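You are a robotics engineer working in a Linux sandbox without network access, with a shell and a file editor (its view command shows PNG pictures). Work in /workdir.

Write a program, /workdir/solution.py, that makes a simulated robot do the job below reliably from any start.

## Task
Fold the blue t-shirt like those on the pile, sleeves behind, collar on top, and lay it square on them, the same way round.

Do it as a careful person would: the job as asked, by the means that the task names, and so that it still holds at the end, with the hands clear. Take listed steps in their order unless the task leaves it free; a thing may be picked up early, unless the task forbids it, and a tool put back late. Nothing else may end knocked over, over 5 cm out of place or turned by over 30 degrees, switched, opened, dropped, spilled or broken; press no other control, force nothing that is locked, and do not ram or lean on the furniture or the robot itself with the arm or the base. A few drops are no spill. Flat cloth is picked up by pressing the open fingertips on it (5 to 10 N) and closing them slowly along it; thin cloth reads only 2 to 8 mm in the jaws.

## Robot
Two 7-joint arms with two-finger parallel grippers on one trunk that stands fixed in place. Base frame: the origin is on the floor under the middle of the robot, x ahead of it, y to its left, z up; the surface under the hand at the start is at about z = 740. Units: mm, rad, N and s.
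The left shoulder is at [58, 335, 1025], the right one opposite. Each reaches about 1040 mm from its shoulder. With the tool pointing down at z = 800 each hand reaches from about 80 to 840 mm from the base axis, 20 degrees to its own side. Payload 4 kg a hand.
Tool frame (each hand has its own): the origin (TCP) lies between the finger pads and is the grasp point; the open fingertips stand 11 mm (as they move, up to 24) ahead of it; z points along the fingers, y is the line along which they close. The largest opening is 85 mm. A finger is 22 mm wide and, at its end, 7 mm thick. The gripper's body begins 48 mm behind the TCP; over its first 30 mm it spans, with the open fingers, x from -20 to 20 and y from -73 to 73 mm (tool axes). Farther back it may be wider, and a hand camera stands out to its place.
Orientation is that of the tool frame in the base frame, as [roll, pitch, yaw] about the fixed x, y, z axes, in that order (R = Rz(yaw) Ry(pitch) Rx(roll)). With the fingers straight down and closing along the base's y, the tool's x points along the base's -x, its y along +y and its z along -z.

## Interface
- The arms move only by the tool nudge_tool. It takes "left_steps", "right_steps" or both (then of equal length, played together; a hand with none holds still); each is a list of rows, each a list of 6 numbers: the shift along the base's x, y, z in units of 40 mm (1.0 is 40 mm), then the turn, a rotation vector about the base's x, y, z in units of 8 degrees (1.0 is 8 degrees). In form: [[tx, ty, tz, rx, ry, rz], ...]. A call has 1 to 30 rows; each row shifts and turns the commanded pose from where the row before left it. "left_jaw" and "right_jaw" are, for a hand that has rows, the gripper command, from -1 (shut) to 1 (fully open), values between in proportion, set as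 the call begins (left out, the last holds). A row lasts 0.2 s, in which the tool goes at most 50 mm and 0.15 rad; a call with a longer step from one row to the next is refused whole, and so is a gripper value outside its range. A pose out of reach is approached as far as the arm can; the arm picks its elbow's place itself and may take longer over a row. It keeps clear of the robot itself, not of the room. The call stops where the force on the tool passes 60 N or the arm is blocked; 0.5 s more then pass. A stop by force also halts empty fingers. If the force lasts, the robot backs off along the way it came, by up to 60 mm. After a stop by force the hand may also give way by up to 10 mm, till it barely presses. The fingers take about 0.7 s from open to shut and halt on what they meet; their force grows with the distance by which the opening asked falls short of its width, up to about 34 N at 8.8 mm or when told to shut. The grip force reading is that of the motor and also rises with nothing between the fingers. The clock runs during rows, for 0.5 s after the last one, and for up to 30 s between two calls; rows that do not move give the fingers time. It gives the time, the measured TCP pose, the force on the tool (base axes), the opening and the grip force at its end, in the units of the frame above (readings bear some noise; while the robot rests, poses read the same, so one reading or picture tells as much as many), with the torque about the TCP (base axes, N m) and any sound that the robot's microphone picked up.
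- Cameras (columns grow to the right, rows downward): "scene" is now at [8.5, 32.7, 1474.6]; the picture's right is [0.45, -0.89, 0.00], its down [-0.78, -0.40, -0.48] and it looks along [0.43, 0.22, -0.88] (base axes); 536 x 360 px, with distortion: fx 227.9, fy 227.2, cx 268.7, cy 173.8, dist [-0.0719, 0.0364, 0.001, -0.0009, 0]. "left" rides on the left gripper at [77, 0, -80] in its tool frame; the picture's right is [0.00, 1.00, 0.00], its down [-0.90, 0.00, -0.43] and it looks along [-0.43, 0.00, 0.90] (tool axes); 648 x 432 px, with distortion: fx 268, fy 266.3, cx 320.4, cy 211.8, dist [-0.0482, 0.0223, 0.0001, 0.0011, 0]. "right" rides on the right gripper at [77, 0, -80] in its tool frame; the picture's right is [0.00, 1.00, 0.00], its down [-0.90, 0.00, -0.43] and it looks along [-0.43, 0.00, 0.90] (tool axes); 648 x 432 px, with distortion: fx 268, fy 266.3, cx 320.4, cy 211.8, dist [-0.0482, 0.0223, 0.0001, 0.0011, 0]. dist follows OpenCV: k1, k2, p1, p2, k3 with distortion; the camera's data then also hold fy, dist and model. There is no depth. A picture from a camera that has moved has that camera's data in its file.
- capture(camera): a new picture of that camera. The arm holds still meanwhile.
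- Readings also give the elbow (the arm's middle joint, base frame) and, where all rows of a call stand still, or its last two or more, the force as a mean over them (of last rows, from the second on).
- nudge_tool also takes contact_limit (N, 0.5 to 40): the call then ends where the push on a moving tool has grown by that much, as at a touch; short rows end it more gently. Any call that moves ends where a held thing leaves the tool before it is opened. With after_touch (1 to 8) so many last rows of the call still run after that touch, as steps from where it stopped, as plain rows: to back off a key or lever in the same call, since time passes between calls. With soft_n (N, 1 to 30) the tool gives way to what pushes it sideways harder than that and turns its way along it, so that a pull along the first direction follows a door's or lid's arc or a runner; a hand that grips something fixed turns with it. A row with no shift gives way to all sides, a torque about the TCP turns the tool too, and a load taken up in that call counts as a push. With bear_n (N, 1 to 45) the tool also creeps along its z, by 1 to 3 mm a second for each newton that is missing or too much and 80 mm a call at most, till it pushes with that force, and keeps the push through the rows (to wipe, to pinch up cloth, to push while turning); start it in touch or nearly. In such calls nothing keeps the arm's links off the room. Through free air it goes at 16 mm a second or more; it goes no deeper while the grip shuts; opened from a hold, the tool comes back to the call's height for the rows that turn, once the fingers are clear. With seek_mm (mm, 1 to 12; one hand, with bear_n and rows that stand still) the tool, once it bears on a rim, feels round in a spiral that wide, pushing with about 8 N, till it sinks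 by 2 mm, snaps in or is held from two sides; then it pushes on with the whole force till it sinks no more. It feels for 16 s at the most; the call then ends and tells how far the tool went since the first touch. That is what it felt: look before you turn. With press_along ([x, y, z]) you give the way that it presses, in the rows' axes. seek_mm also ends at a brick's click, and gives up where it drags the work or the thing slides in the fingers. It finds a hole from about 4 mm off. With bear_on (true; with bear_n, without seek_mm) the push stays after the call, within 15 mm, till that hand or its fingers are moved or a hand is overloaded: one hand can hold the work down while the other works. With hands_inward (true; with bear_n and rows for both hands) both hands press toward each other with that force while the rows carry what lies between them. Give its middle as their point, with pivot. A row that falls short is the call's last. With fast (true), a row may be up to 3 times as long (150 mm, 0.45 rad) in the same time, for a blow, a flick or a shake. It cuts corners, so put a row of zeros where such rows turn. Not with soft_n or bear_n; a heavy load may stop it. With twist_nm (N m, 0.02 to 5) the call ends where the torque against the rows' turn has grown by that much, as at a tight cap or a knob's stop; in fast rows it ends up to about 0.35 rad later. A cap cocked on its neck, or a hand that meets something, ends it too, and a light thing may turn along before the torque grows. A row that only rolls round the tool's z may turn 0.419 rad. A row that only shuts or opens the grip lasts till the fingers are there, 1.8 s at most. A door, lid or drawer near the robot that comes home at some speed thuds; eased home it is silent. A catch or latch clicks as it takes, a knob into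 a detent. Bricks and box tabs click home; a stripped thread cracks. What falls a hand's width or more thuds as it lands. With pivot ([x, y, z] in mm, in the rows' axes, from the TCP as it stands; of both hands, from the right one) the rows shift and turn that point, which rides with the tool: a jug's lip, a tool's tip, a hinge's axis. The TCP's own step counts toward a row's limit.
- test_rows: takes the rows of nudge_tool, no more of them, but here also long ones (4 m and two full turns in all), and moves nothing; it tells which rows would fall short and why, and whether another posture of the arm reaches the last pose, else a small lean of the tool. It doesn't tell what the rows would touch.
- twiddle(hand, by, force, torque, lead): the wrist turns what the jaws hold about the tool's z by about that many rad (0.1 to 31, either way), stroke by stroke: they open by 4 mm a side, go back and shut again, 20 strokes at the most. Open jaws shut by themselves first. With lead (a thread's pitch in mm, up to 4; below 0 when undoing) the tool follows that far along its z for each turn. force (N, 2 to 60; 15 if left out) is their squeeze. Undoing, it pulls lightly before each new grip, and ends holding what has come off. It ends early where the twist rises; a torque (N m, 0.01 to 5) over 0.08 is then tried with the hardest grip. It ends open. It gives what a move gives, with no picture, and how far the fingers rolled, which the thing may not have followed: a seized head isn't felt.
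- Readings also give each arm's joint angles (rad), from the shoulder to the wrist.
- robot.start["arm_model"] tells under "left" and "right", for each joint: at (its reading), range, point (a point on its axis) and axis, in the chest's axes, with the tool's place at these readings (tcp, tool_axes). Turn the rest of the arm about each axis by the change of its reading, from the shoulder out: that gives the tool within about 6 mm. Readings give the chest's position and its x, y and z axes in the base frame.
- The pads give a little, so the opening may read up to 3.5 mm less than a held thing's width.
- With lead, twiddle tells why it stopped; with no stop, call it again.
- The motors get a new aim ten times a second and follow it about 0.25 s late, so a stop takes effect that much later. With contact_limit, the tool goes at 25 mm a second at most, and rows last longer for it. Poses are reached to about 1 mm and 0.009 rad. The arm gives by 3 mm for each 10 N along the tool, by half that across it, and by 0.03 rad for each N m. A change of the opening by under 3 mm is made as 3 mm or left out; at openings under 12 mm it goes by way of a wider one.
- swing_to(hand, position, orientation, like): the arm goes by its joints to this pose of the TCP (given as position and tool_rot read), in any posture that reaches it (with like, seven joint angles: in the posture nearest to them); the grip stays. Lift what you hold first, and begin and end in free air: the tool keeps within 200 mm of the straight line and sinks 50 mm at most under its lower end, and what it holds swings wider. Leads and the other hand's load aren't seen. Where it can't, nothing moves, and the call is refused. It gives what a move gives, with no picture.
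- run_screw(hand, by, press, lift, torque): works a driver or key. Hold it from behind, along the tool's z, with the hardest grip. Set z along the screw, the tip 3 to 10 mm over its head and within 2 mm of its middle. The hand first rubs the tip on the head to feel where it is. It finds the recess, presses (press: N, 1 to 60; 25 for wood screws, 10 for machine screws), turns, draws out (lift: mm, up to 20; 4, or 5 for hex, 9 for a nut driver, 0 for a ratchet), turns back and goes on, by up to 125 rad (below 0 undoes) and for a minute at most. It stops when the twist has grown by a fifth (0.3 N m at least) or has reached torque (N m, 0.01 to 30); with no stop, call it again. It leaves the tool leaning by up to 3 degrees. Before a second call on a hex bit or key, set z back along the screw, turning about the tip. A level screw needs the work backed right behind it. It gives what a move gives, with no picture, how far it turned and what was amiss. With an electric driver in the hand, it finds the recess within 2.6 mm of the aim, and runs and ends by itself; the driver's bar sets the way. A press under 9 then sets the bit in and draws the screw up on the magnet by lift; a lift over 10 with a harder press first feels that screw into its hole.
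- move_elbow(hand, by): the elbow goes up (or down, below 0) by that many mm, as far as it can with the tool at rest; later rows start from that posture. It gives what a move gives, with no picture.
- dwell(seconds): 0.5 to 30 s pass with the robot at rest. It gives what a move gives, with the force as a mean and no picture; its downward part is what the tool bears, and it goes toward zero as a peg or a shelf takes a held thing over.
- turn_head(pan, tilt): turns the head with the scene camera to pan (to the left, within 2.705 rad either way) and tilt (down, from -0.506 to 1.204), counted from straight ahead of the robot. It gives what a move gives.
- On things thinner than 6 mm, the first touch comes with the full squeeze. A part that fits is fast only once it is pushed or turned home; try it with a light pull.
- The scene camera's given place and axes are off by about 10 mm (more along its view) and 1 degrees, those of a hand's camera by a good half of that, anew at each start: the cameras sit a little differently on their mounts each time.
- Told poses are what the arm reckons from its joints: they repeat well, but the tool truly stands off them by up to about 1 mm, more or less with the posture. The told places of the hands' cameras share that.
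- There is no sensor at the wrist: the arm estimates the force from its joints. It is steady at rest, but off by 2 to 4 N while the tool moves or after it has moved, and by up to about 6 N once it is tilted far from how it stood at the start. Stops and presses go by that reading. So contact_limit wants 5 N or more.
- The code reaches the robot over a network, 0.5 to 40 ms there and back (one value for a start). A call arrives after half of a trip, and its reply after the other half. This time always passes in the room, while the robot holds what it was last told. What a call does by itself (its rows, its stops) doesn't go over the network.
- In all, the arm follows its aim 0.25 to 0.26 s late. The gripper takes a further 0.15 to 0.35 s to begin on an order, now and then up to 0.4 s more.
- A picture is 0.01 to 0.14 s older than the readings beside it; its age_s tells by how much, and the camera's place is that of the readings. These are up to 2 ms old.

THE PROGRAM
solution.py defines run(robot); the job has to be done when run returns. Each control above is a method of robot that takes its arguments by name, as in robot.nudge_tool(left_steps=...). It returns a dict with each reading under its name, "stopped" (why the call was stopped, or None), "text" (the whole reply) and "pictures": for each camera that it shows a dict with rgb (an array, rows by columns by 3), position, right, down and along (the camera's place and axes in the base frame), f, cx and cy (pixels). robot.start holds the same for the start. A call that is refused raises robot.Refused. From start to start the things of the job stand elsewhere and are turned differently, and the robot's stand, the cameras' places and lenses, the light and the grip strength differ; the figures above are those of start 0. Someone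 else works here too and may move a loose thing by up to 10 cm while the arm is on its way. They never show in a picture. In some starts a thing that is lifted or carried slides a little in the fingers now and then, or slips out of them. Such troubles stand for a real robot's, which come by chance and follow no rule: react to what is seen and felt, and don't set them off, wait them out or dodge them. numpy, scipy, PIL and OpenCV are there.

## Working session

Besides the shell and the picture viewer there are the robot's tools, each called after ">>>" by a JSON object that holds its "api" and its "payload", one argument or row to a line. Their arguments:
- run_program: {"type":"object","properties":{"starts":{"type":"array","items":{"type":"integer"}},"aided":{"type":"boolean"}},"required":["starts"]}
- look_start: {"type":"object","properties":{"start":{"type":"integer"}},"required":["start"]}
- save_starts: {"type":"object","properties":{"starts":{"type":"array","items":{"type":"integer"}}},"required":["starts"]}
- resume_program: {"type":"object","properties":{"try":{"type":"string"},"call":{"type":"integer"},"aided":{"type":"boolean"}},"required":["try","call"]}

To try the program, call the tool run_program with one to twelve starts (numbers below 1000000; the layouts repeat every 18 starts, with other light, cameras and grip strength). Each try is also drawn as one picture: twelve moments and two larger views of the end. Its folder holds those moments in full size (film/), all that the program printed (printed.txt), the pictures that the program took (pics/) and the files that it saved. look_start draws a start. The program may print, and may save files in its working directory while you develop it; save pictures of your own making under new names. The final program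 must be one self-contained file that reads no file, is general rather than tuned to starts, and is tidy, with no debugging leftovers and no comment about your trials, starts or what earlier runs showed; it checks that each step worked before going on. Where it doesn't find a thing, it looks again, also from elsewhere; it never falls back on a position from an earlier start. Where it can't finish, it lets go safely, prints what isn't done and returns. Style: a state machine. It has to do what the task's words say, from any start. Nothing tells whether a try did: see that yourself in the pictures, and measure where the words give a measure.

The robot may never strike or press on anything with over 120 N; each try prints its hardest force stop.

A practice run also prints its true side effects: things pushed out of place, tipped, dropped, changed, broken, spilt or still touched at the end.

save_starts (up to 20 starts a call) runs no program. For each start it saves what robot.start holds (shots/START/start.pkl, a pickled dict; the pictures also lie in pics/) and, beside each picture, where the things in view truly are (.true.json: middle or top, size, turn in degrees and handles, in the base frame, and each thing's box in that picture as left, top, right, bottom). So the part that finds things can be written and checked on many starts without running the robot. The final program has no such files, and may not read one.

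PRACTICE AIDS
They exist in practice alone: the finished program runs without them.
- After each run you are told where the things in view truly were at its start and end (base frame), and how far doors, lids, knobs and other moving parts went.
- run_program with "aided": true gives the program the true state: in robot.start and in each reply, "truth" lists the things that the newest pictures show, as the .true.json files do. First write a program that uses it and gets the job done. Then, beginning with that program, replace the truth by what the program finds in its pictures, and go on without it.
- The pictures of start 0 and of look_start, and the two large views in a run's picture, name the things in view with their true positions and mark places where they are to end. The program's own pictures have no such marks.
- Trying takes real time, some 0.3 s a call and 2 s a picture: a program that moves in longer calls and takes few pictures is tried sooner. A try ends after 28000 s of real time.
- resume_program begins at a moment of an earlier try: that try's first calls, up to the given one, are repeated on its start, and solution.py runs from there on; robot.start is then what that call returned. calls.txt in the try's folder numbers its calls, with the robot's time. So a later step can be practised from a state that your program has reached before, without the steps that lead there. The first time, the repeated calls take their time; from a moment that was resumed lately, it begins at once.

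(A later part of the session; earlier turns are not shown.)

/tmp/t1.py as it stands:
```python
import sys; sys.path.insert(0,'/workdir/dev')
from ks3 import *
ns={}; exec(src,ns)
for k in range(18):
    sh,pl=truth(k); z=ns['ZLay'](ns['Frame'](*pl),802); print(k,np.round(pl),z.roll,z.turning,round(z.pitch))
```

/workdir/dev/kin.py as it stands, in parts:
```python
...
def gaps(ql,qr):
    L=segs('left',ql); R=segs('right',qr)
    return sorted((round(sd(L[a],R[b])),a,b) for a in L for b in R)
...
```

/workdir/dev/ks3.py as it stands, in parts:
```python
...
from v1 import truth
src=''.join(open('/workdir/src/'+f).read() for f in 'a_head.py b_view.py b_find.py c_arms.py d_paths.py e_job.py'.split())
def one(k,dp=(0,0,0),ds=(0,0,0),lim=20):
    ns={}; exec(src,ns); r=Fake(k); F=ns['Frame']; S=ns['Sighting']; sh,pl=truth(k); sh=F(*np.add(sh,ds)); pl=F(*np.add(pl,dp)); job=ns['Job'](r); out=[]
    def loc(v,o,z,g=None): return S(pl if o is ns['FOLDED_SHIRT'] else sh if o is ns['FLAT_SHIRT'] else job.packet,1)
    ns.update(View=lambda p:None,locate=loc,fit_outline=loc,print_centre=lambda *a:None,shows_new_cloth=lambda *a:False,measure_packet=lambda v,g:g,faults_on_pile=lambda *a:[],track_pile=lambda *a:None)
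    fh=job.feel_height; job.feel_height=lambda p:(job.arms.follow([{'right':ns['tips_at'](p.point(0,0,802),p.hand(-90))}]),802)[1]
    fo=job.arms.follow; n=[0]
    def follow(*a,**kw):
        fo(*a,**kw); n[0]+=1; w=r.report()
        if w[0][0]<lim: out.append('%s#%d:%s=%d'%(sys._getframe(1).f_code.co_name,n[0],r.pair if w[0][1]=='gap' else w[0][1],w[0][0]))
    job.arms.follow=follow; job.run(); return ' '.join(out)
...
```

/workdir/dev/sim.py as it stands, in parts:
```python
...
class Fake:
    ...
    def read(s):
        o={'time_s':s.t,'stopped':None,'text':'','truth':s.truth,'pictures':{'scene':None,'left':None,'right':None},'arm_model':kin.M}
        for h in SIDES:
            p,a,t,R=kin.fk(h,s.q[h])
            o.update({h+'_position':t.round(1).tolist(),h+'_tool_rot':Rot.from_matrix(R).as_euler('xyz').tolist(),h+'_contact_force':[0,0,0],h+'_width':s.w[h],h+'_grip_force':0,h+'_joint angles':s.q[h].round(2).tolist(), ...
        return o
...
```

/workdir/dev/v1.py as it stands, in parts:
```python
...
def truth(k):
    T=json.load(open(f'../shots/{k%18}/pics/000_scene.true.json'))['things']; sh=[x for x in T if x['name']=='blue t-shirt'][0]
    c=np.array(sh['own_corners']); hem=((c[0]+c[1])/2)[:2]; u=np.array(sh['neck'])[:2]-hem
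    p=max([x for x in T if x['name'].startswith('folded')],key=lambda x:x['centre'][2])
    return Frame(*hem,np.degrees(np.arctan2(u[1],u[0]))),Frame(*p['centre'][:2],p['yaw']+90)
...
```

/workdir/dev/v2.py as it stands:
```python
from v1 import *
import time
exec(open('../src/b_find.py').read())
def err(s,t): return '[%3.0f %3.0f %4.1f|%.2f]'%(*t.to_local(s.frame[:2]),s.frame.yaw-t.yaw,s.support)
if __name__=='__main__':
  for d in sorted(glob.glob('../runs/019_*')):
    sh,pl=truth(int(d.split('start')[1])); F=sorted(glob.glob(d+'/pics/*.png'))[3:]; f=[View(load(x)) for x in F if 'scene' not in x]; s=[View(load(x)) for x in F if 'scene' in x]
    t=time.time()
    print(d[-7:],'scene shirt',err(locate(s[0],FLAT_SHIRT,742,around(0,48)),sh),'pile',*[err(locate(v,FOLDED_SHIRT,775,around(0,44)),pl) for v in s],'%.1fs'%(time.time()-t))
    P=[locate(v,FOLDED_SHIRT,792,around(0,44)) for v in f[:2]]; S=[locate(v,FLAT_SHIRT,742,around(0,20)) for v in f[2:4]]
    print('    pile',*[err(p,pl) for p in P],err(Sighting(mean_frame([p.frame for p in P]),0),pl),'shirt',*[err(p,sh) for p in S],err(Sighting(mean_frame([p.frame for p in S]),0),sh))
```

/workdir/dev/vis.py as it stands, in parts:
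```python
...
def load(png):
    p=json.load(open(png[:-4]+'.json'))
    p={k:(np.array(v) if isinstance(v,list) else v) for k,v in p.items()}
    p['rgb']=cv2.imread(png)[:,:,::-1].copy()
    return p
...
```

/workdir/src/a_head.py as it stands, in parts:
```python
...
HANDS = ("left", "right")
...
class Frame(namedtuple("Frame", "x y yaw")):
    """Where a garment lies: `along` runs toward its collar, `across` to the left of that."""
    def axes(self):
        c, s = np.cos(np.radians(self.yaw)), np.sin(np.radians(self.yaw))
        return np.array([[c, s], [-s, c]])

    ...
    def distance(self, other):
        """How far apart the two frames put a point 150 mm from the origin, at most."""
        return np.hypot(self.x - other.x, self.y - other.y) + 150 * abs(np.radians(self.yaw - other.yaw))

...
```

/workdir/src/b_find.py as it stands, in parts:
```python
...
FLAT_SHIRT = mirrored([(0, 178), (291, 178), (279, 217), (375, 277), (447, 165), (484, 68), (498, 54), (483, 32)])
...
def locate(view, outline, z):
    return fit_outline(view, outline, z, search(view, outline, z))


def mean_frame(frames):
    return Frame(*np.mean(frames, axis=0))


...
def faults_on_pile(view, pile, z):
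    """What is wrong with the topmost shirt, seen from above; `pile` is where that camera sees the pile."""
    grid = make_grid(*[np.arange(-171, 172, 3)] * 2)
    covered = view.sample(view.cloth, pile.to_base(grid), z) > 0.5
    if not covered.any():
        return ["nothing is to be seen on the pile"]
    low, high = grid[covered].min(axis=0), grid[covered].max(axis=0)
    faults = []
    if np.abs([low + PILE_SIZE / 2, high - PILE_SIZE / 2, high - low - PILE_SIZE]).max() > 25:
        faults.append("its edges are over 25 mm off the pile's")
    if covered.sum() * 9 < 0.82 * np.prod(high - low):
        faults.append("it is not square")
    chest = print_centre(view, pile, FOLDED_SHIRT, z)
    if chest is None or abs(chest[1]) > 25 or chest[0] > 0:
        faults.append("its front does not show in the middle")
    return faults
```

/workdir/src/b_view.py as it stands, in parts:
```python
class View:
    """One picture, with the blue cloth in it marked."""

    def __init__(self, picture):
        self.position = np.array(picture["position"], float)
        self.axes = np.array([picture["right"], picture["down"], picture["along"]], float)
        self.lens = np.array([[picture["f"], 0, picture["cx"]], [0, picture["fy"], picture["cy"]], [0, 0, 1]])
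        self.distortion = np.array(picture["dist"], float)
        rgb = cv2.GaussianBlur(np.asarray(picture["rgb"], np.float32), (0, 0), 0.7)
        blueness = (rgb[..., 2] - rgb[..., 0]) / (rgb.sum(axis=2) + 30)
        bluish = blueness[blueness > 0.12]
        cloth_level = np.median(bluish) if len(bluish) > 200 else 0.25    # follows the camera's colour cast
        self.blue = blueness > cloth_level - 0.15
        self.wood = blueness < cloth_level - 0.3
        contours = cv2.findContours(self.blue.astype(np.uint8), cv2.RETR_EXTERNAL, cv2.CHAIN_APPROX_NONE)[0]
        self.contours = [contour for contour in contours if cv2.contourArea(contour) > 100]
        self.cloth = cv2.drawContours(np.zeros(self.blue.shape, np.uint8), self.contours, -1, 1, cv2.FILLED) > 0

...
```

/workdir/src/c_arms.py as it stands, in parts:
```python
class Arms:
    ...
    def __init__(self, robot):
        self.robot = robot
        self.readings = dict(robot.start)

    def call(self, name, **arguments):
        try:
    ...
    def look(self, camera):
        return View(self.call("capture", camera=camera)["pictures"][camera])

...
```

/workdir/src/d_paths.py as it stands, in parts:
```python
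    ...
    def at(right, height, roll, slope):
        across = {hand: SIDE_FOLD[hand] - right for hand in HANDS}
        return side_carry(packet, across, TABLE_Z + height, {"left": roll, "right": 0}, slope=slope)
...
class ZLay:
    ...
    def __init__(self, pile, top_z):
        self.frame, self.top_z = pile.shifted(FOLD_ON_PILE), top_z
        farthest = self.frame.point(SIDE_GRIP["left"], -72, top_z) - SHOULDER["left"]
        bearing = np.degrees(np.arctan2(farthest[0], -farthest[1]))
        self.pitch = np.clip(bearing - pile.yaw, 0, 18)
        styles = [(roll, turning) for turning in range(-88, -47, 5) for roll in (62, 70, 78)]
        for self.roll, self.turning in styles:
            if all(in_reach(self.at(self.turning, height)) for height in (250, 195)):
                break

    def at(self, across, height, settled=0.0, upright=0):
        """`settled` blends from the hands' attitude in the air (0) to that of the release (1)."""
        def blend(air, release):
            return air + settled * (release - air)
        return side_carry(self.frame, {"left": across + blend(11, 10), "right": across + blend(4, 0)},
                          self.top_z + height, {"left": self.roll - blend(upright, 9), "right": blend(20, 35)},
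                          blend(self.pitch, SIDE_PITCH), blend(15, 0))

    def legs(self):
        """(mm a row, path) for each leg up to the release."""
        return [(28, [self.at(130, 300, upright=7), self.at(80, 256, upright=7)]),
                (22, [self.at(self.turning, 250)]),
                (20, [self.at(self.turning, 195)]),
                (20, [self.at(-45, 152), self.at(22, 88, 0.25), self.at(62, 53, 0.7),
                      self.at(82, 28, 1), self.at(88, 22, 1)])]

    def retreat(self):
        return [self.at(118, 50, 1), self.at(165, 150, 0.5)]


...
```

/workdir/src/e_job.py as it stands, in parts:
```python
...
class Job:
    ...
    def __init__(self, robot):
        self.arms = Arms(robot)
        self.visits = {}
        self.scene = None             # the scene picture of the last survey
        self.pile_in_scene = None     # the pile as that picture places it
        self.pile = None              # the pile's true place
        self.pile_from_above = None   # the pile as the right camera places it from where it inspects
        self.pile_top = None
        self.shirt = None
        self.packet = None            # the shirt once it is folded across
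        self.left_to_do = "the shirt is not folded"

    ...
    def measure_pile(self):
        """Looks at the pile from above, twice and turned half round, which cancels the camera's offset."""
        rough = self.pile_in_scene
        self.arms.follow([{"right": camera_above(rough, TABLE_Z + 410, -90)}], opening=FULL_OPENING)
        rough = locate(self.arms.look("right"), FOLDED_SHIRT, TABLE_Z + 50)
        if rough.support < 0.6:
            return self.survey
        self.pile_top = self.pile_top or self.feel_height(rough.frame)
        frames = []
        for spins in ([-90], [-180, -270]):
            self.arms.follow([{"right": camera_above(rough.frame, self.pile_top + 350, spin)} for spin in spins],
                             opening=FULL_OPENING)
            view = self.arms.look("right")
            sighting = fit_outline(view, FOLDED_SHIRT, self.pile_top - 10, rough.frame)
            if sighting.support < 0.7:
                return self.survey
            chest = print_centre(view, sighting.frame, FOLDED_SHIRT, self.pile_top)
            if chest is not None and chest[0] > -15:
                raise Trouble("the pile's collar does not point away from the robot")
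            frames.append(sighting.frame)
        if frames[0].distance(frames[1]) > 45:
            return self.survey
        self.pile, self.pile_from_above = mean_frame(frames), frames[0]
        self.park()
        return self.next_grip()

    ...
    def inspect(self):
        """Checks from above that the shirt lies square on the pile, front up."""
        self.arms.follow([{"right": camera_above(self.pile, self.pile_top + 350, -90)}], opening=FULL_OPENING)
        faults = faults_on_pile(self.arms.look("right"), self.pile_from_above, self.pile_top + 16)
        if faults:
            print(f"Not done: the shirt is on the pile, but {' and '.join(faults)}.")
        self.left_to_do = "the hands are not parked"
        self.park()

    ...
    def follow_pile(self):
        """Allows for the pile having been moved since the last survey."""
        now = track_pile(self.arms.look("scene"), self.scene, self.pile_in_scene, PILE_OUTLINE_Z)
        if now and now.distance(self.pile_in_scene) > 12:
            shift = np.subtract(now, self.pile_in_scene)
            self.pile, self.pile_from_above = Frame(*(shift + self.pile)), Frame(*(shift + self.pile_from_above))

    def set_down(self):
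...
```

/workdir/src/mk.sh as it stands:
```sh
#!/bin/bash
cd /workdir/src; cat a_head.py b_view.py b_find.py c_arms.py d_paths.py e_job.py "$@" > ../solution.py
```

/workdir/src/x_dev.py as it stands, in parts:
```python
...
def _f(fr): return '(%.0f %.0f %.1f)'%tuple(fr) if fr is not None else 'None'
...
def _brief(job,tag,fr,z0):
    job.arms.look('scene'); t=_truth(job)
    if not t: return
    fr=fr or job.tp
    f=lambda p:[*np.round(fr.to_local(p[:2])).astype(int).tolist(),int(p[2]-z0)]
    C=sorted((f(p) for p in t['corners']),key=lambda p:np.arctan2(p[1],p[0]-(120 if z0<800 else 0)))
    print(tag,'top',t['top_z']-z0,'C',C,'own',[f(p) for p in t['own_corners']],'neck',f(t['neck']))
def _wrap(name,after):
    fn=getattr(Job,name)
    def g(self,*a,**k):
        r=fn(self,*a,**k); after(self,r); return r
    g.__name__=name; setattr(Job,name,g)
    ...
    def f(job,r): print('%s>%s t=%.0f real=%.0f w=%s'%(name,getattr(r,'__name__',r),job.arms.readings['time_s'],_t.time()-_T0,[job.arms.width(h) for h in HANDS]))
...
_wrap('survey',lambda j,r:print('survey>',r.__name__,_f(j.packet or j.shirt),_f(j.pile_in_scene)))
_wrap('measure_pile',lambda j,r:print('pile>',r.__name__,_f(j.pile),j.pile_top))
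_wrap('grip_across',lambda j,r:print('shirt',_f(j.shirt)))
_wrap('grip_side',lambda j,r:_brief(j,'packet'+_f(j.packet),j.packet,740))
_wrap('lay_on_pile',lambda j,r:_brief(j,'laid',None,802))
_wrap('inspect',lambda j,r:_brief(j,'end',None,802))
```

>>> {"api": "save_starts", "payload": {
  "starts": [52020,52021,52022,52023,52024,52025,52026,52027,52028,52029,52030,52031,52032,52033,52034,52035,52036,52037,52038,52039]
}}

```text
shots/52020: start.pkl, pics/000_scene.true.json, pics/000_right.true.json, pics/000_left.true.json
shots/52021: start.pkl, pics/000_scene.true.json, pics/000_right.true.json, pics/000_left.true.json
shots/52022: start.pkl, pics/000_scene.true.json, pics/000_right.true.json, pics/000_left.true.json
shots/52023: start.pkl, pics/000_scene.true.json, pics/000_right.true.json, pics/000_left.true.json
shots/52024: start.pkl, pics/000_scene.true.json, pics/000_right.true.json, pics/000_left.true.json
shots/52025: start.pkl, pics/000_scene.true.json, pics/000_right.true.json, pics/000_left.true.json
shots/52026: start.pkl, pics/000_scene.true.json, pics/000_right.true.json, pics/000_left.true.json
shots/52027: start.pkl, pics/000_scene.true.json, pics/000_right.true.json, pics/000_left.true.json
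shots/52028: start.pkl, pics/000_scene.true.json, pics/000_right.true.json, pics/000_left.true.json
shots/52029: start.pkl, pics/000_scene.true.json, pics/000_right.true.json, pics/000_left.true.json
shots/52030: start.pkl, pics/000_scene.true.json, pics/000_right.true.json, pics/000_left.true.json
shots/52031: start.pkl, pics/000_scene.true.json, pics/000_right.true.json, pics/000_left.true.json
shots/52032: start.pkl, pics/000_scene.true.json, pics/000_right.true.json, pics/000_left.true.json
shots/52033: start.pkl, pics/000_scene.true.json, pics/000_right.true.json, pics/000_left.true.json
shots/52034: start.pkl, pics/000_scene.true.json, pics/000_right.true.json, pics/000_left.true.json
shots/52035: start.pkl, pics/000_scene.true.json, pics/000_right.true.json, pics/000_left.true.json
shots/52036: start.pkl, pics/000_scene.true.json, pics/000_right.true.json, pics/000_left.true.json
shots/52037: start.pkl, pics/000_scene.true.json, pics/000_right.true.json, pics/000_left.true.json
shots/52038: start.pkl, pics/000_scene.true.json, pics/000_right.true.json, pics/000_left.true.json
shots/52039: start.pkl, pics/000_scene.true.json, pics/000_right.true.json, pics/000_left.true.json
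```

```bash
cd /workdir/dev; cat v1.py; ls ../shots | wc -l
```

```text
import glob,json
exec(open('../src/a_head.py').read()); exec(open('../src/b_view.py').read())
from vis import load
def truth(k):
    T=json.load(open(f'../shots/{k%18}/pics/000_scene.true.json'))['things']; sh=[x for x in T if x['name']=='blue t-shirt'][0]
    c=np.array(sh['own_corners']); hem=((c[0]+c[1])/2)[:2]; u=np.array(sh['neck'])[:2]-hem
    p=max([x for x in T if x['name'].startswith('folded')],key=lambda x:x['centre'][2])
    return Frame(*hem,np.degrees(np.arctan2(u[1],u[0]))),Frame(*p['centre'][:2],p['yaw']+90)
if __name__=='__main__':
  A=np.full((900,900,3),255,np.uint8); B=np.full((900,700,3),255,np.uint8)
  sa=lambda p:(int(450-p[1]*1.5),int(850-p[0]*1.5)); sb=lambda p:(int(350-p[1]*2.2),int(450-p[0]*2.2))
  for v in range(-300,551,50):
    cv2.line(A,sa((v,-300)),sa((v,300)),(210,)*3);cv2.line(A,sa((-30,v)),sa((550,v)),(210,)*3); cv2.putText(A,str(v),sa((v,298)),0,.4,0); cv2.putText(A,str(v),sa((-20,v)),0,.4,0)
  for v in range(-140,141,20):
    cv2.line(B,sb((v,-150)),sb((v,150)),(210,)*3);cv2.line(B,sb((-150,v)),sb((150,v)),(210,)*3); cv2.putText(B,str(v),sb((v,158)),0,.4,0); cv2.putText(B,str(v),sb((-160,v+5)),0,.4,0)
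  cols=[(255,0,0),(0,150,0),(0,0,255),(0,150,200),(200,0,200),(0,0,0)]
  for d,col in zip(sorted(glob.glob('../runs/019_*')),cols):
    sh,pl=truth(int(d.split('start')[1])); f=[x for x in sorted(glob.glob(d+'/pics/*.png'))[3:] if 'scene' not in x]
    for x in f[2:4]:
        for p in sh.to_local(View(load(x)).edges(742)): cv2.circle(A,sa(p),0,col)
    for x in f[:2]:
        V=View(load(x))
        for p in pl.to_local(V.edges(792)): cv2.circle(B,sb(p),0,col)
        pr=np.argwhere(V.cloth&~V.blue)[:,::-1]; q=pl.to_local(V.to_plane(pr,800)); q=q[(abs(q)<110).all(1)]
        print(d[-7:],'print',q.mean(0).round(1),np.percentile(q,[2,98],axis=0).T.round(0).tolist())
  cv2.imwrite('/tmp/b.png',np.hstack([A,B]))
58
```

```bash
cd /workdir/dev; cat > v6.py <<'EOF'
from v2 import *
import os
def true(k):
    T=json.load(open(f'../shots/{k}/pics/000_scene.true.json'))['things']; sh=[x for x in T if x['name']=='blue t-shirt'][0]
    c=np.array(sh['own_corners']); hem=((c[0]+c[1])/2)[:2]; u=np.array(sh['neck'])[:2]-hem
    P=[x for x in T if x['name'].startswith('folded')]
    p=max(P,key=lambda x:x['centre'][2]) if P else None
    return Frame(*hem,np.degrees(np.arctan2(u[1],u[0]))),Frame(*p['centre'][:2],p['yaw']+90) if p else None
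tiles=[]
for k in sorted(map(int,os.listdir('../shots'))):
    sh,pl=true(k); s0,p0=truth(k); o=f'{k} L{k%18} same={sh.distance(s0):.0f},{pl.distance(p0) if pl else -1:.0f} '
    for cam in ('scene','left','right'):
        p=load(f'../shots/{k}/pics/000_{cam}.png'); v=View(p)
        rgb=cv2.GaussianBlur(p['rgb'].astype(np.float32),(0,0),.7); b=(rgb[...,2]-rgb[...,0])/(rgb.sum(2)+30)
        inner=cv2.erode(v.blue.astype(np.uint8),np.ones((5,5)))>0
        ring=(cv2.dilate(v.cloth.astype(np.uint8),np.ones((21,21)))>0)&~(cv2.dilate(v.cloth.astype(np.uint8),np.ones((7,7)))>0)
        if inner.sum()>100: o+=f'| {cam[0]} {np.median(b[inner]):.2f} w{np.median(b[ring]):.2f} wood%{100*v.wood[ring].mean():.0f} L{np.median(rgb[inner].sum(1)):.0f} '
        if cam=='scene': o+=err(locate(v,FLAT_SHIRT,742),sh)
    print(o)
    if k>=1000: tiles.append(cv2.resize(cv2.imread(f'../shots/{k}/pics/000_scene.png'),(268,180),interpolation=cv2.INTER_AREA))
cv2.imwrite('/tmp/b.png',np.vstack([np.hstack(tiles[i:i+5]) for i in range(0,40,5)]))
EOF
python3 v6.py | tail -40
```

```text
1000 L10 same=0,0 | s 0.24 w-0.20 wood%100 L232 [ 10  12 -0.5|0.97]| l 0.23 w-0.20 wood%92 L237 | r 0.24 w-0.19 wood%94 L253 
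1001 L11 same=0,0 | s 0.24 w-0.19 wood%91 L300 [  4  11 -1.5|0.99]| l 0.26 w-0.16 wood%92 L322 | r 0.25 w-0.17 wood%84 L304 
1002 L12 same=0,0 | s 0.24 w-0.20 wood%100 L312 [  7  -8 -0.3|0.98]| l 0.24 w-0.19 wood%95 L261 | r 0.24 w-0.19 wood%81 L293 
1003 L13 same=1,0 | s 0.22 w-0.21 wood%100 L219 [  7  -2  0.3|1.00]| l 0.23 w-0.21 wood%95 L217 | r 0.24 w-0.20 wood%83 L175 
1004 L14 same=0,0 | s 0.23 w-0.20 wood%100 L325 [ -2  10 -0.0|0.98]| l 0.23 w-0.20 wood%98 L329 | r 0.23 w-0.20 wood%99 L353 
1005 L15 same=0,0 | s 0.24 w-0.21 wood%100 L239 [ 11  -1  1.1|0.98]| l 0.23 w-0.20 wood%97 L268 | r 0.26 w-0.17 wood%75 L236 
1006 L16 same=1,0 | s 0.21 w-0.22 wood%100 L402 [  3   5  0.3|0.98]| l 0.23 w-0.20 wood%96 L356 | r 0.22 w-0.17 wood%95 L542 
1007 L17 same=0,0 | s 0.24 w-0.20 wood%100 L242 [ 11  14 -0.1|0.99]| l 0.23 w-0.19 wood%92 L286 | r 0.22 w-0.22 wood%97 L243 
1008 L0 same=0,0 | s 0.24 w-0.20 wood%100 L256 [  8   2 -0.4|0.98]| l 0.25 w-0.19 wood%97 L277 | r 0.23 w-0.20 wood%90 L266 
1009 L1 same=0,0 | s 0.25 w-0.18 wood%95 L283 [  3 -11  0.2|0.94]| l 0.25 w-0.19 wood%91 L301 | r 0.24 w-0.19 wood%97 L292 
1010 L2 same=0,0 | s 0.23 w-0.21 wood%96 L280 [ 13 -20 -1.5|0.92]| l 0.24 w-0.20 wood%94 L279 | r 0.23 w-0.19 wood%80 L298 
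1011 L3 same=0,0 | s 0.26 w-0.18 wood%100 L216 [  3  -9 -0.3|1.00]| l 0.26 w-0.18 wood%100 L201 | r 0.27 w-0.16 wood%80 L218 
1012 L4 same=0,0 | s 0.25 w-0.19 wood%100 L224 [ 26  15  0.1|0.97]| l 0.23 w-0.20 wood%94 L244 | r 0.23 w-0.20 wood%91 L216 
1013 L5 same=0,0 | s 0.21 w-0.23 wood%100 L323 [  9  -4 -0.1|0.98]| l 0.21 w-0.22 wood%96 L349 | r 0.21 w-0.22 wood%98 L324 
1014 L6 same=0,0 | s 0.23 w-0.20 wood%100 L222 [ 12  -2  0.6|1.00]| l 0.22 w-0.21 wood%99 L238 | r 0.23 w-0.20 wood%100 L201 
1015 L7 same=0,0 | s 0.24 w-0.21 wood%100 L218 [  5  10 -0.4|0.99]| l 0.24 w-0.19 wood%93 L239 | r 0.23 w-0.20 wood%83 L230 
1016 L8 same=0,0 | s 0.23 w-0.21 wood%100 L288 [  9  17  0.7|0.99]| l 0.23 w-0.20 wood%100 L270 | r 0.19 w-0.25 wood%99 L292 
1017 L9 same=0,0 | s 0.27 w-0.17 wood%100 L282 [  8  -3  0.4|0.98]| l 0.26 w-0.17 wood%94 L267 | r 0.27 w-0.17 wood%99 L267 
1018 L10 same=1,0 | s 0.22 w-0.22 wood%100 L210 [-16  -4 -0.1|0.99]| l 0.23 w-0.20 wood%94 L261 | r 0.24 w-0.19 wood%85 L213 
1019 L11 same=0,0 | s 0.21 w-0.22 wood%100 L217 [ -0  -5  0.6|0.98]| l 0.21 w-0.23 wood%95 L225 | r 0.20 w-0.22 wood%73 L225 
52020 L0 same=0,0 | s 0.20 w-0.23 wood%100 L245 [ 13   0 -1.4|0.99]| l 0.23 w-0.21 wood%99 L218 | r 0.17 w-0.26 wood%98 L200 
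52021 L1 same=0,0 | s 0.24 w-0.19 wood%91 L243 [ -5  19 -0.5|0.96]| l 0.21 w-0.22 wood%97 L216 | r 0.22 w-0.21 wood%87 L242 
52022 L2 same=0,0 | s 0.24 w-0.20 wood%100 L330 [ 15 -11 -0.5|0.98]| l 0.27 w-0.17 wood%91 L320 | r 0.23 w-0.20 wood%97 L235 
52023 L3 same=0,0 | s 0.24 w-0.21 wood%100 L220 [ 11  -3  1.5|0.98]| l 0.25 w-0.19 wood%93 L236 | r 0.26 w-0.18 wood%99 L220 
52024 L4 same=0,0 | s 0.24 w-0.20 wood%100 L270 [ 20  14  0.0|0.97]| l 0.26 w-0.17 wood%97 L265 | r 0.24 w-0.19 wood%81 L254 
52025 L5 same=0,0 | s 0.23 w-0.21 wood%100 L256 [ -5   4 -0.3|0.99]| l 0.23 w-0.20 wood%98 L261 | r 0.23 w-0.20 wood%91 L307 
52026 L6 same=0,0 | s 0.26 w-0.18 wood%100 L238 [ 21  19  0.3|0.97]| l 0.24 w-0.20 wood%98 L231 | r 0.25 w-0.19 wood%100 L227 
52027 L7 same=0,0 | s 0.27 w-0.18 wood%100 L298 [  8  15  0.3|0.99]| l 0.26 w-0.18 wood%100 L283 | r 0.26 w-0.17 wood%89 L248 
52028 L8 same=0,0 | s 0.24 w-0.20 wood%100 L221 [ 12   4  0.1|0.97]| l 0.24 w-0.19 wood%94 L216 | r 0.23 w-0.20 wood%96 L212 
52029 L9 same=0,0 | s 0.25 w-0.19 wood%100 L225 [ 20   3 -0.2|1.00]| l 0.25 w-0.19 wood%98 L226 | r 0.21 w-0.22 wood%94 L208 
52030 L10 same=1,0 | s 0.25 w-0.19 wood%100 L304 [  9   3  0.4|0.99]| l 0.25 w-0.19 wood%94 L267 | r 0.24 w-0.18 wood%79 L303 
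52031 L11 same=0,0 | s 0.22 w-0.21 wood%100 L196 [  3   7  0.3|1.00]| l 0.23 w-0.21 wood%96 L210 | r 0.23 w-0.20 wood%83 L209 
52032 L12 same=0,0 | s 0.23 w-0.21 wood%100 L318 [  5   5 -0.5|0.98]| l 0.22 w-0.20 wood%98 L312 | r 0.22 w-0.21 wood%85 L282 
52033 L13 same=0,0 | s 0.24 w-0.19 wood%95 L320 [ 12 -23 -0.2|0.85]| l 0.23 w-0.19 wood%98 L318 | r 0.25 w-0.18 wood%93 L337 
52034 L14 same=0,1 | s 0.25 w-0.19 wood%100 L257 [ -4  -7  0.3|0.99]| l 0.25 w-0.18 wood%100 L314 | r 0.22 w-0.21 wood%84 L306 
52035 L15 same=0,0 | s 0.22 w-0.22 wood%100 L206 [-17  12 -0.0|0.98]| l 0.19 w-0.24 wood%100 L224 | r 0.19 w-0.23 wood%75 L206 
52036 L16 same=1,0 | s 0.23 w-0.21 wood%100 L230 [  5  -6 -0.2|1.00]| l 0.22 w-0.21 wood%96 L237 | r 0.23 w-0.20 wood%94 L277 
52037 L17 same=0,0 | s 0.21 w-0.22 wood%100 L246 [  4   3  0.3|1.00]| l 0.22 w-0.22 wood%97 L232 | r 0.20 w-0.23 wood%97 L210 
52038 L0 same=0,0 | s 0.23 w-0.21 wood%100 L240 [ 15  -2  0.1|1.00]| l 0.22 w-0.22 wood%100 L224 | r 0.21 w-0.22 wood%96 L228 
52039 L1 same=0,0 | s 0.23 w-0.21 wood%100 L222 [ 11  -4  0.5|0.98]| l 0.22 w-0.22 wood%94 L230 | r 0.27 w-0.17 wood%98 L235 
```

View /tmp/b.png

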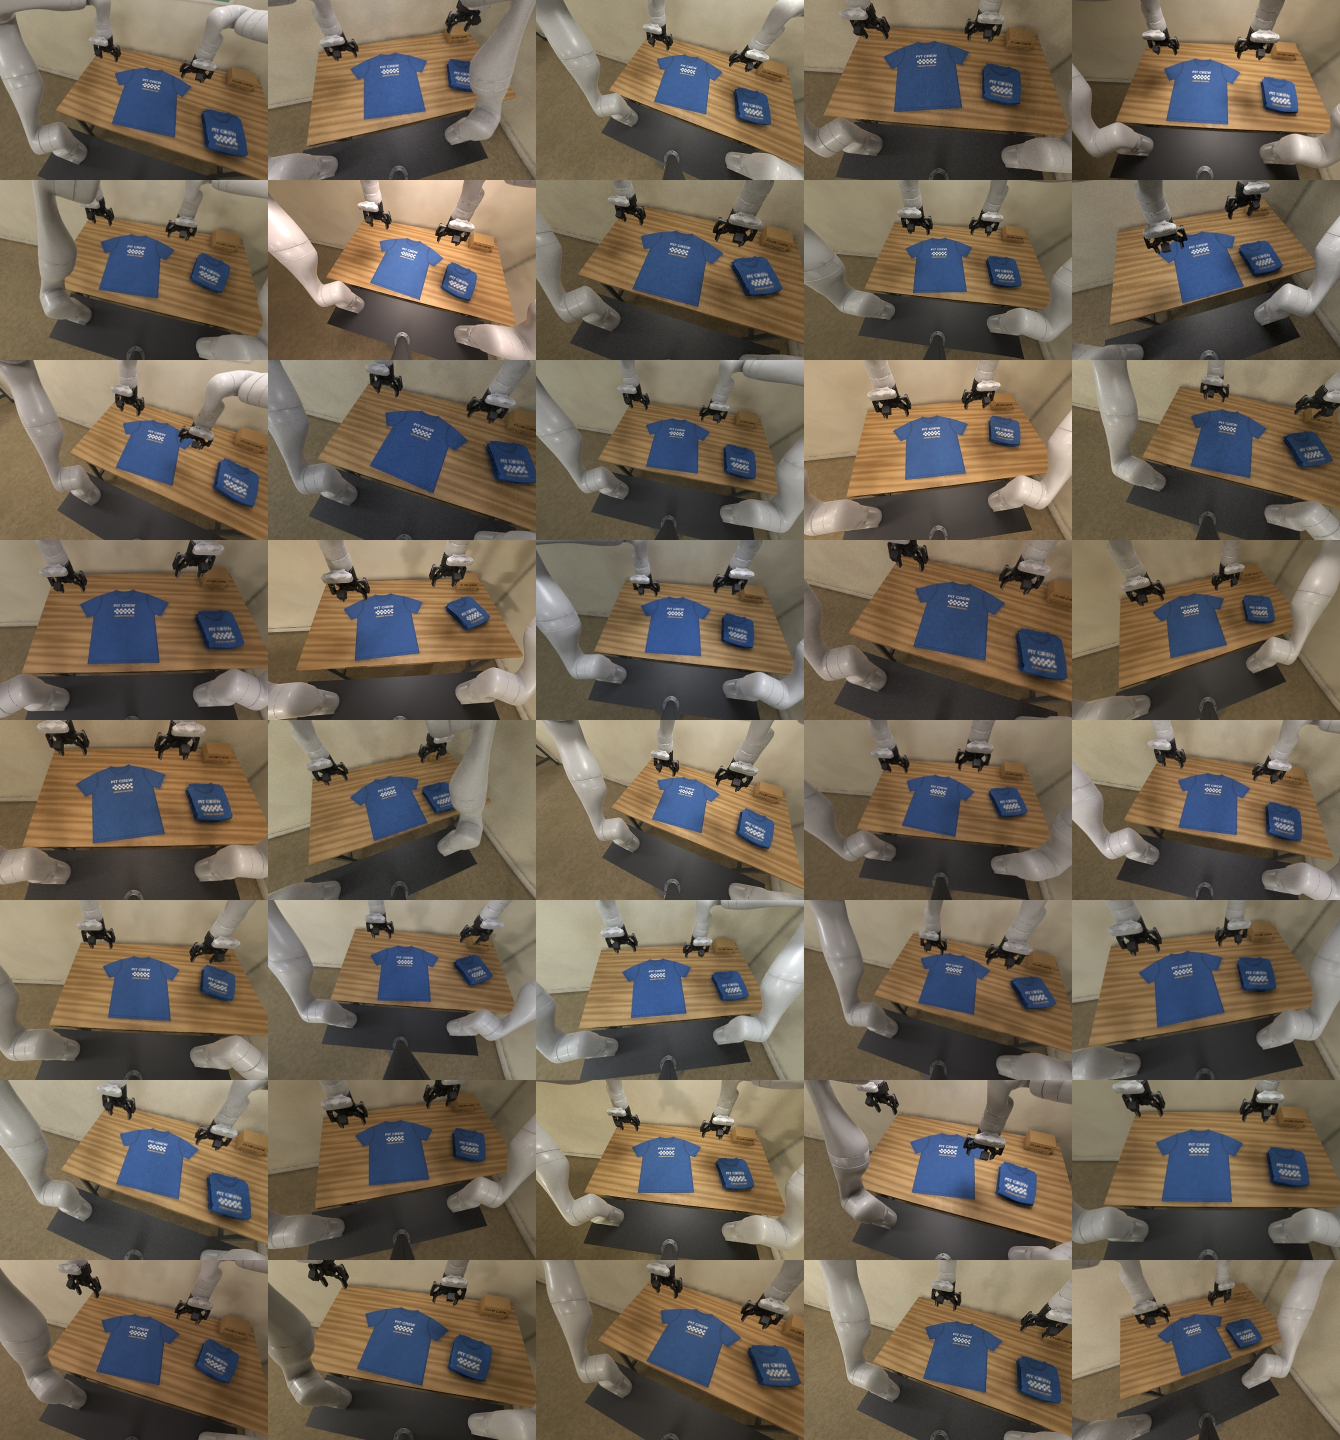

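```bash
cd /workdir/src; python3 - <<'EOF'
s=open('e_job.py').read()
s=s.replace('''        self.pile = None              # the pile's true place
        self.pile_from_above = None   # the pile as the right camera places it from where it inspects
''','''        self.pile = None              # the pile as the hand camera places it
''')
s=s.replace('''"""Looks at the pile from above, twice and turned half round, which cancels the camera's offset."""''','''"""Looks at the pile from above, twice and turned half round, which also tells the camera's offset."""''')
s=s.replace('''        self.pile, self.pile_from_above = mean_frame(frames), frames[0]
''','''        self.pile = mean_frame(frames)
        self.arms.camera_offset["right"] += view.axes[:, :2] @ np.subtract(self.pile, frames[-1])[:2]
''')
s=s.replace('self.pile_from_above, self.pile_top + 16','self.pile, self.pile_top + 16')
s=s.replace('''            shift = np.subtract(now, self.pile_in_scene)
            self.pile, self.pile_from_above = Frame(*(shift + self.pile)), Frame(*(shift + self.pile_from_above))
''','''            self.pile = Frame(*(np.subtract(now, self.pile_in_scene) + self.pile))
''')
open('e_job.py','w').write(s)
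s=open('c_arms.py').read()
s=s.replace('''        self.readings = dict(robot.start)
''','''        self.readings = dict(robot.start)
        self.camera_offset = {camera: np.zeros(3) for camera in ("scene", *HANDS)}    # in each camera's axes
''')
s=s.replace('''["pictures"][camera])''','''["pictures"][camera], self.camera_offset[camera])''')
open('c_arms.py','w').write(s)
s=open('b_view.py').read()
s=s.replace('''    def __init__(self, picture):
        self.position = np.array(picture["position"], float)
        self.axes = np.array([picture["right"], picture["down"], picture["along"]], float)
''','''    def __init__(self, picture, offset=(0, 0, 0)):
        self.axes = np.array([picture["right"], picture["down"], picture["along"]], float)
        self.position = np.array(picture["position"], float) + offset @ self.axes
''')
open('b_view.py','w').write(s)
s=open('b_find.py').read()
s=s.replace('''"""What is wrong with the topmost shirt, seen from above; `pile` is where that camera sees the pile."""''','''"""What is wrong with the topmost shirt, seen from above."""''')
open('b_find.py','w').write(s)
s=open('d_paths.py').read()
s=s.replace('range(-88, -47, 5)','range(-93, -47, 5)')
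s=s.replace('''[self.at(-45, 152), self.at(22, 88, 0.25), self.at(62, 53, 0.7),
                      self.at(82, 28, 1), self.at(88, 22, 1)]''','''[self.at(self.turning + 43, 152), self.at(17, 88, 0.25), self.at(57, 53, 0.7),
                      self.at(77, 28, 1), self.at(83, 22, 1)]''')
s=s.replace('self.at(118, 50, 1), self.at(165, 150, 0.5)','self.at(113, 50, 1), self.at(160, 150, 0.5)')
s=s.replace('self.at(130, 300, upright=7), self.at(80, 256, upright=7)','self.at(125, 300, upright=7), self.at(75, 256, upright=7)')
s=s.replace('self.at(self.turning + 43, 152)','self.at(-50, 152)')
open('d_paths.py','w').write(s)
EOF
cd ../dev; sed -i 's/View=lambda p:None/View=lambda *p:type("V",(),{"axes":np.eye(3)})/' ks3.py; python3 ks3.py | awk 'NF>1'; python3 /tmp/t1.py | awk '{print $1,$(NF-2),$(NF-1)}' | tr '\n' ';'
python3 - <<'EOF'
import pickle,os,numpy as np
Q={}
for k in sorted(map(int,os.listdir('/workdir/shots'))):
    s=pickle.load(open(f'/workdir/shots/{k}/start.pkl','rb')); Q[k]=s['left_joint angles']+s['right_joint angles']+s['left_position']+s['right_position']
A=np.array(list(Q.values())); np.set_printoptions(suppress=True,linewidth=200,precision=2)
print(); print(A.min(0)); print(A.max(0))
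for k in (2,1010,52022,15,52035): print(k,np.array(Q[k]))
EOF
```

```text
7 carry#17:fore-upper=18 carry#18:fore-upper=19
8 carry#19:l5=18
0 62 -93;1 62 -93;2 62 -93;3 62 -93;4 62 -93;5 70 -93;6 78 -83;7 62 -93;8 78 -93;9 62 -93;10 62 -93;11 62 -93;12 62 -93;13 62 -93;14 62 -93;15 62 -93;16 62 -93;17 62 -93;
[  -0.93    0.28   -1.61    0.97   -0.56    1.22   -2.75   -0.8     0.29   -1.53    1.2    -0.67    1.2    -2.64  373.4    41.6   973.8   373.   -420.1   973.4 ]
[   0.68    0.8     1.21    1.66    0.76    1.59    2.81    0.71    0.74    1.27    1.63    0.71    1.56    2.63  555.5   442.9  1072.1   565.8   -43.2  1080.4 ]
2 [  -0.71    0.46   -1.22    1.54    0.44    1.45    2.61   -0.05    0.58   -0.69    1.43    0.38    1.26    2.48  458.8   292.4  1058.1   519.9  -158.1   974.5 ]
1010 [  -0.66    0.48   -1.21    1.53    0.46    1.44    2.57    0.37    0.5    -0.35    1.48    0.18    1.2     2.39  465.3   281.   1052.9   456.2   -57.6   973.8 ]
52022 [  -0.56    0.52   -1.14    1.56    0.48    1.36    2.52    0.38    0.4    -0.3     1.29    0.12    1.46    2.47  475.9   262.9  1022.1   453.5   -75.7  1071.3 ]
15 [   0.45    0.55    1.15    1.44   -0.5     1.48   -2.44    0.6     0.29   -0.18    1.54    0.06    1.32    2.36  509.6   438.4  1038.9   373.    -47.8  1040.2 ]
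52035 [   0.39    0.35    0.78    1.49   -0.24    1.4    -2.75    0.19    0.61   -0.47    1.26    0.27    1.33    2.49  487.4   394.1  1055.5   534.9   -99.5   990.2 ]
```

```bash
cd /workdir/dev; cat > sw.py <<'EOF'
import pickle,os,numpy as np,kin
from scipy.spatial.transform import Rotation as Rot
ns={}; exec(''.join(open('/workdir/src/'+f).read() for f in 'a_head.py b_view.py b_find.py c_arms.py d_paths.py e_job.py'.split()),ns)
G={h:kin.ik(h,np.array(j),p.position,p.rotation.as_matrix(),40)[0] for h,(p,j) in ns['PARKED'].items()}
rows=[]
for k in sorted(map(int,os.listdir('/workdir/shots'))):
    s=pickle.load(open(f'/workdir/shots/{k}/start.pkl','rb')); q={h:np.array(s[h+'_joint angles']) for h in G}; o=[k]
    for h in G:
        P=[];gap=1e9; q0=q[h].copy()
        for t in np.linspace(0,1,21):
            q[h]=q0+(G[h]-q0)*t; P.append(kin.fk(h,q[h])[2]); gap=min(gap,kin.gaps(q['left'],q['right'])[0][0])
        P=np.array(P); d=P[-1]-P[0]; u=np.clip((P-P[0])@d/(d@d),0,1); dev=np.linalg.norm(P-P[0]-u[:,None]*d,axis=1).max()
        o+=[dev,min(P[0,2],P[-1,2])-P[:,2].min(),gap]
    rows.append(o)
R=np.array(rows).round().astype(int)
for c,n in ((1,'Ldev'),(2,'Lsink'),(3,'Lgap'),(4,'Rdev'),(5,'Rsink'),(6,'Rgap')):
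    i=np.argsort(R[:,c]*(1 if 'gap' in n else -1))[:7]; print(n,[(int(R[j,0]),int(R[j,c])) for j in i])
EOF
python3 sw.py; grep -h swing ../runs/021_start{37,38,51}/calls.txt | cut -c1-150 | head -12
```

```text
Ldev [(17, 186), (10, 182), (1005, 166), (12, 154), (13, 152), (15, 147), (52036, 129)]
Lsink [(10, 110), (17, 110), (13, 103), (1005, 99), (12, 96), (15, 93), (52036, 79)]
Lgap [(9, 271), (52022, 274), (1009, 276), (1008, 280), (1010, 280), (52028, 288), (6, 296)]
Rdev [(52033, 41), (15, 40), (11, 40), (1001, 34), (52021, 33), (1010, 31), (1, 28)]
Rsink [(1001, 24), (1, 19), (52021, 14), (1009, 9), (11, 7), (52025, 6), (52031, 6)]
Rgap [(1010, 388), (52033, 400), (15, 405), (13, 409), (52036, 417), (1005, 417), (52022, 420)]
1 3.8 s swing_to
2 17.5 s swing_to
13 44.1 s swing_to
27 74.8 s swing_to
28 80.1 s swing_to
49 122.8 s swing_to
61 141.8 s swing_to
1 13.2 s swing_to
2 15.2 s swing_to
13 43.4 s swing_to
27 75.5 s swing_to
28 80.8 s swing_to
```

```bash
cd /workdir/src; python3 - <<'EOF'
s=open('x_dev.py').read()
s=s.replace("""    print(tag,'top',t['top_z']-z0,'C',C,'own',[f(p) for p in t['own_corners']],'neck',f(t['neck']))""","""    print(tag,'top',t['top_z']-z0,'size',t.get('size'),'C',C,'neck',f(t['neck']))""")
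s=s.replace("_wrap('lay_on_pile',lambda j,r:_brief(j,'laid',None,802))\n","")
s=s.replace("_wrap('grip_across',lambda j,r:print('shirt',_f(j.shirt)))\n","")
s=s.replace("_f(j.pile),j.pile_top))","_f(j.pile),j.pile_top,j.arms.camera_offset['right'].round(1)))")
open('x_dev.py','w').write(s)
EOF
./mk.sh x_dev.py; python3 -c "
import json;print([x for x in json.load(open('/workdir/shots/0/pics/000_scene.true.json'))['things']][:2])"
```

```text
[{'name': 'blue t-shirt', 'centre': [476.0, 49.0, 742.0], 'corners': [[195.0, 197.0, 742.0], [242.0, -165.0, 743.0], [637.0, -207.0, 742.0], [567.0, 338.0, 743.0]], 'top_z': 748.0, 'own_corners': [[195.0, 197.0, 742.0], [242.0, -165.0, 743.0], [637.0, -207.0, 742.0], [567.0, 338.0, 743.0]], 'lies_open': 1.0, 'neck': [698.0, 78.0, 742.0], 'box': [250, 119, 399, 254]}, {'name': 'folded blue t-shirt', 'centre': [412.0, -420.0, 792.0], 'size': [215.0, 244.0, 21.0], 'yaw': -88.0, 'tilt': 0, 'foot_top_z': [781.0, 802.0], 'box': [424, 196, 501, 290]}]
```

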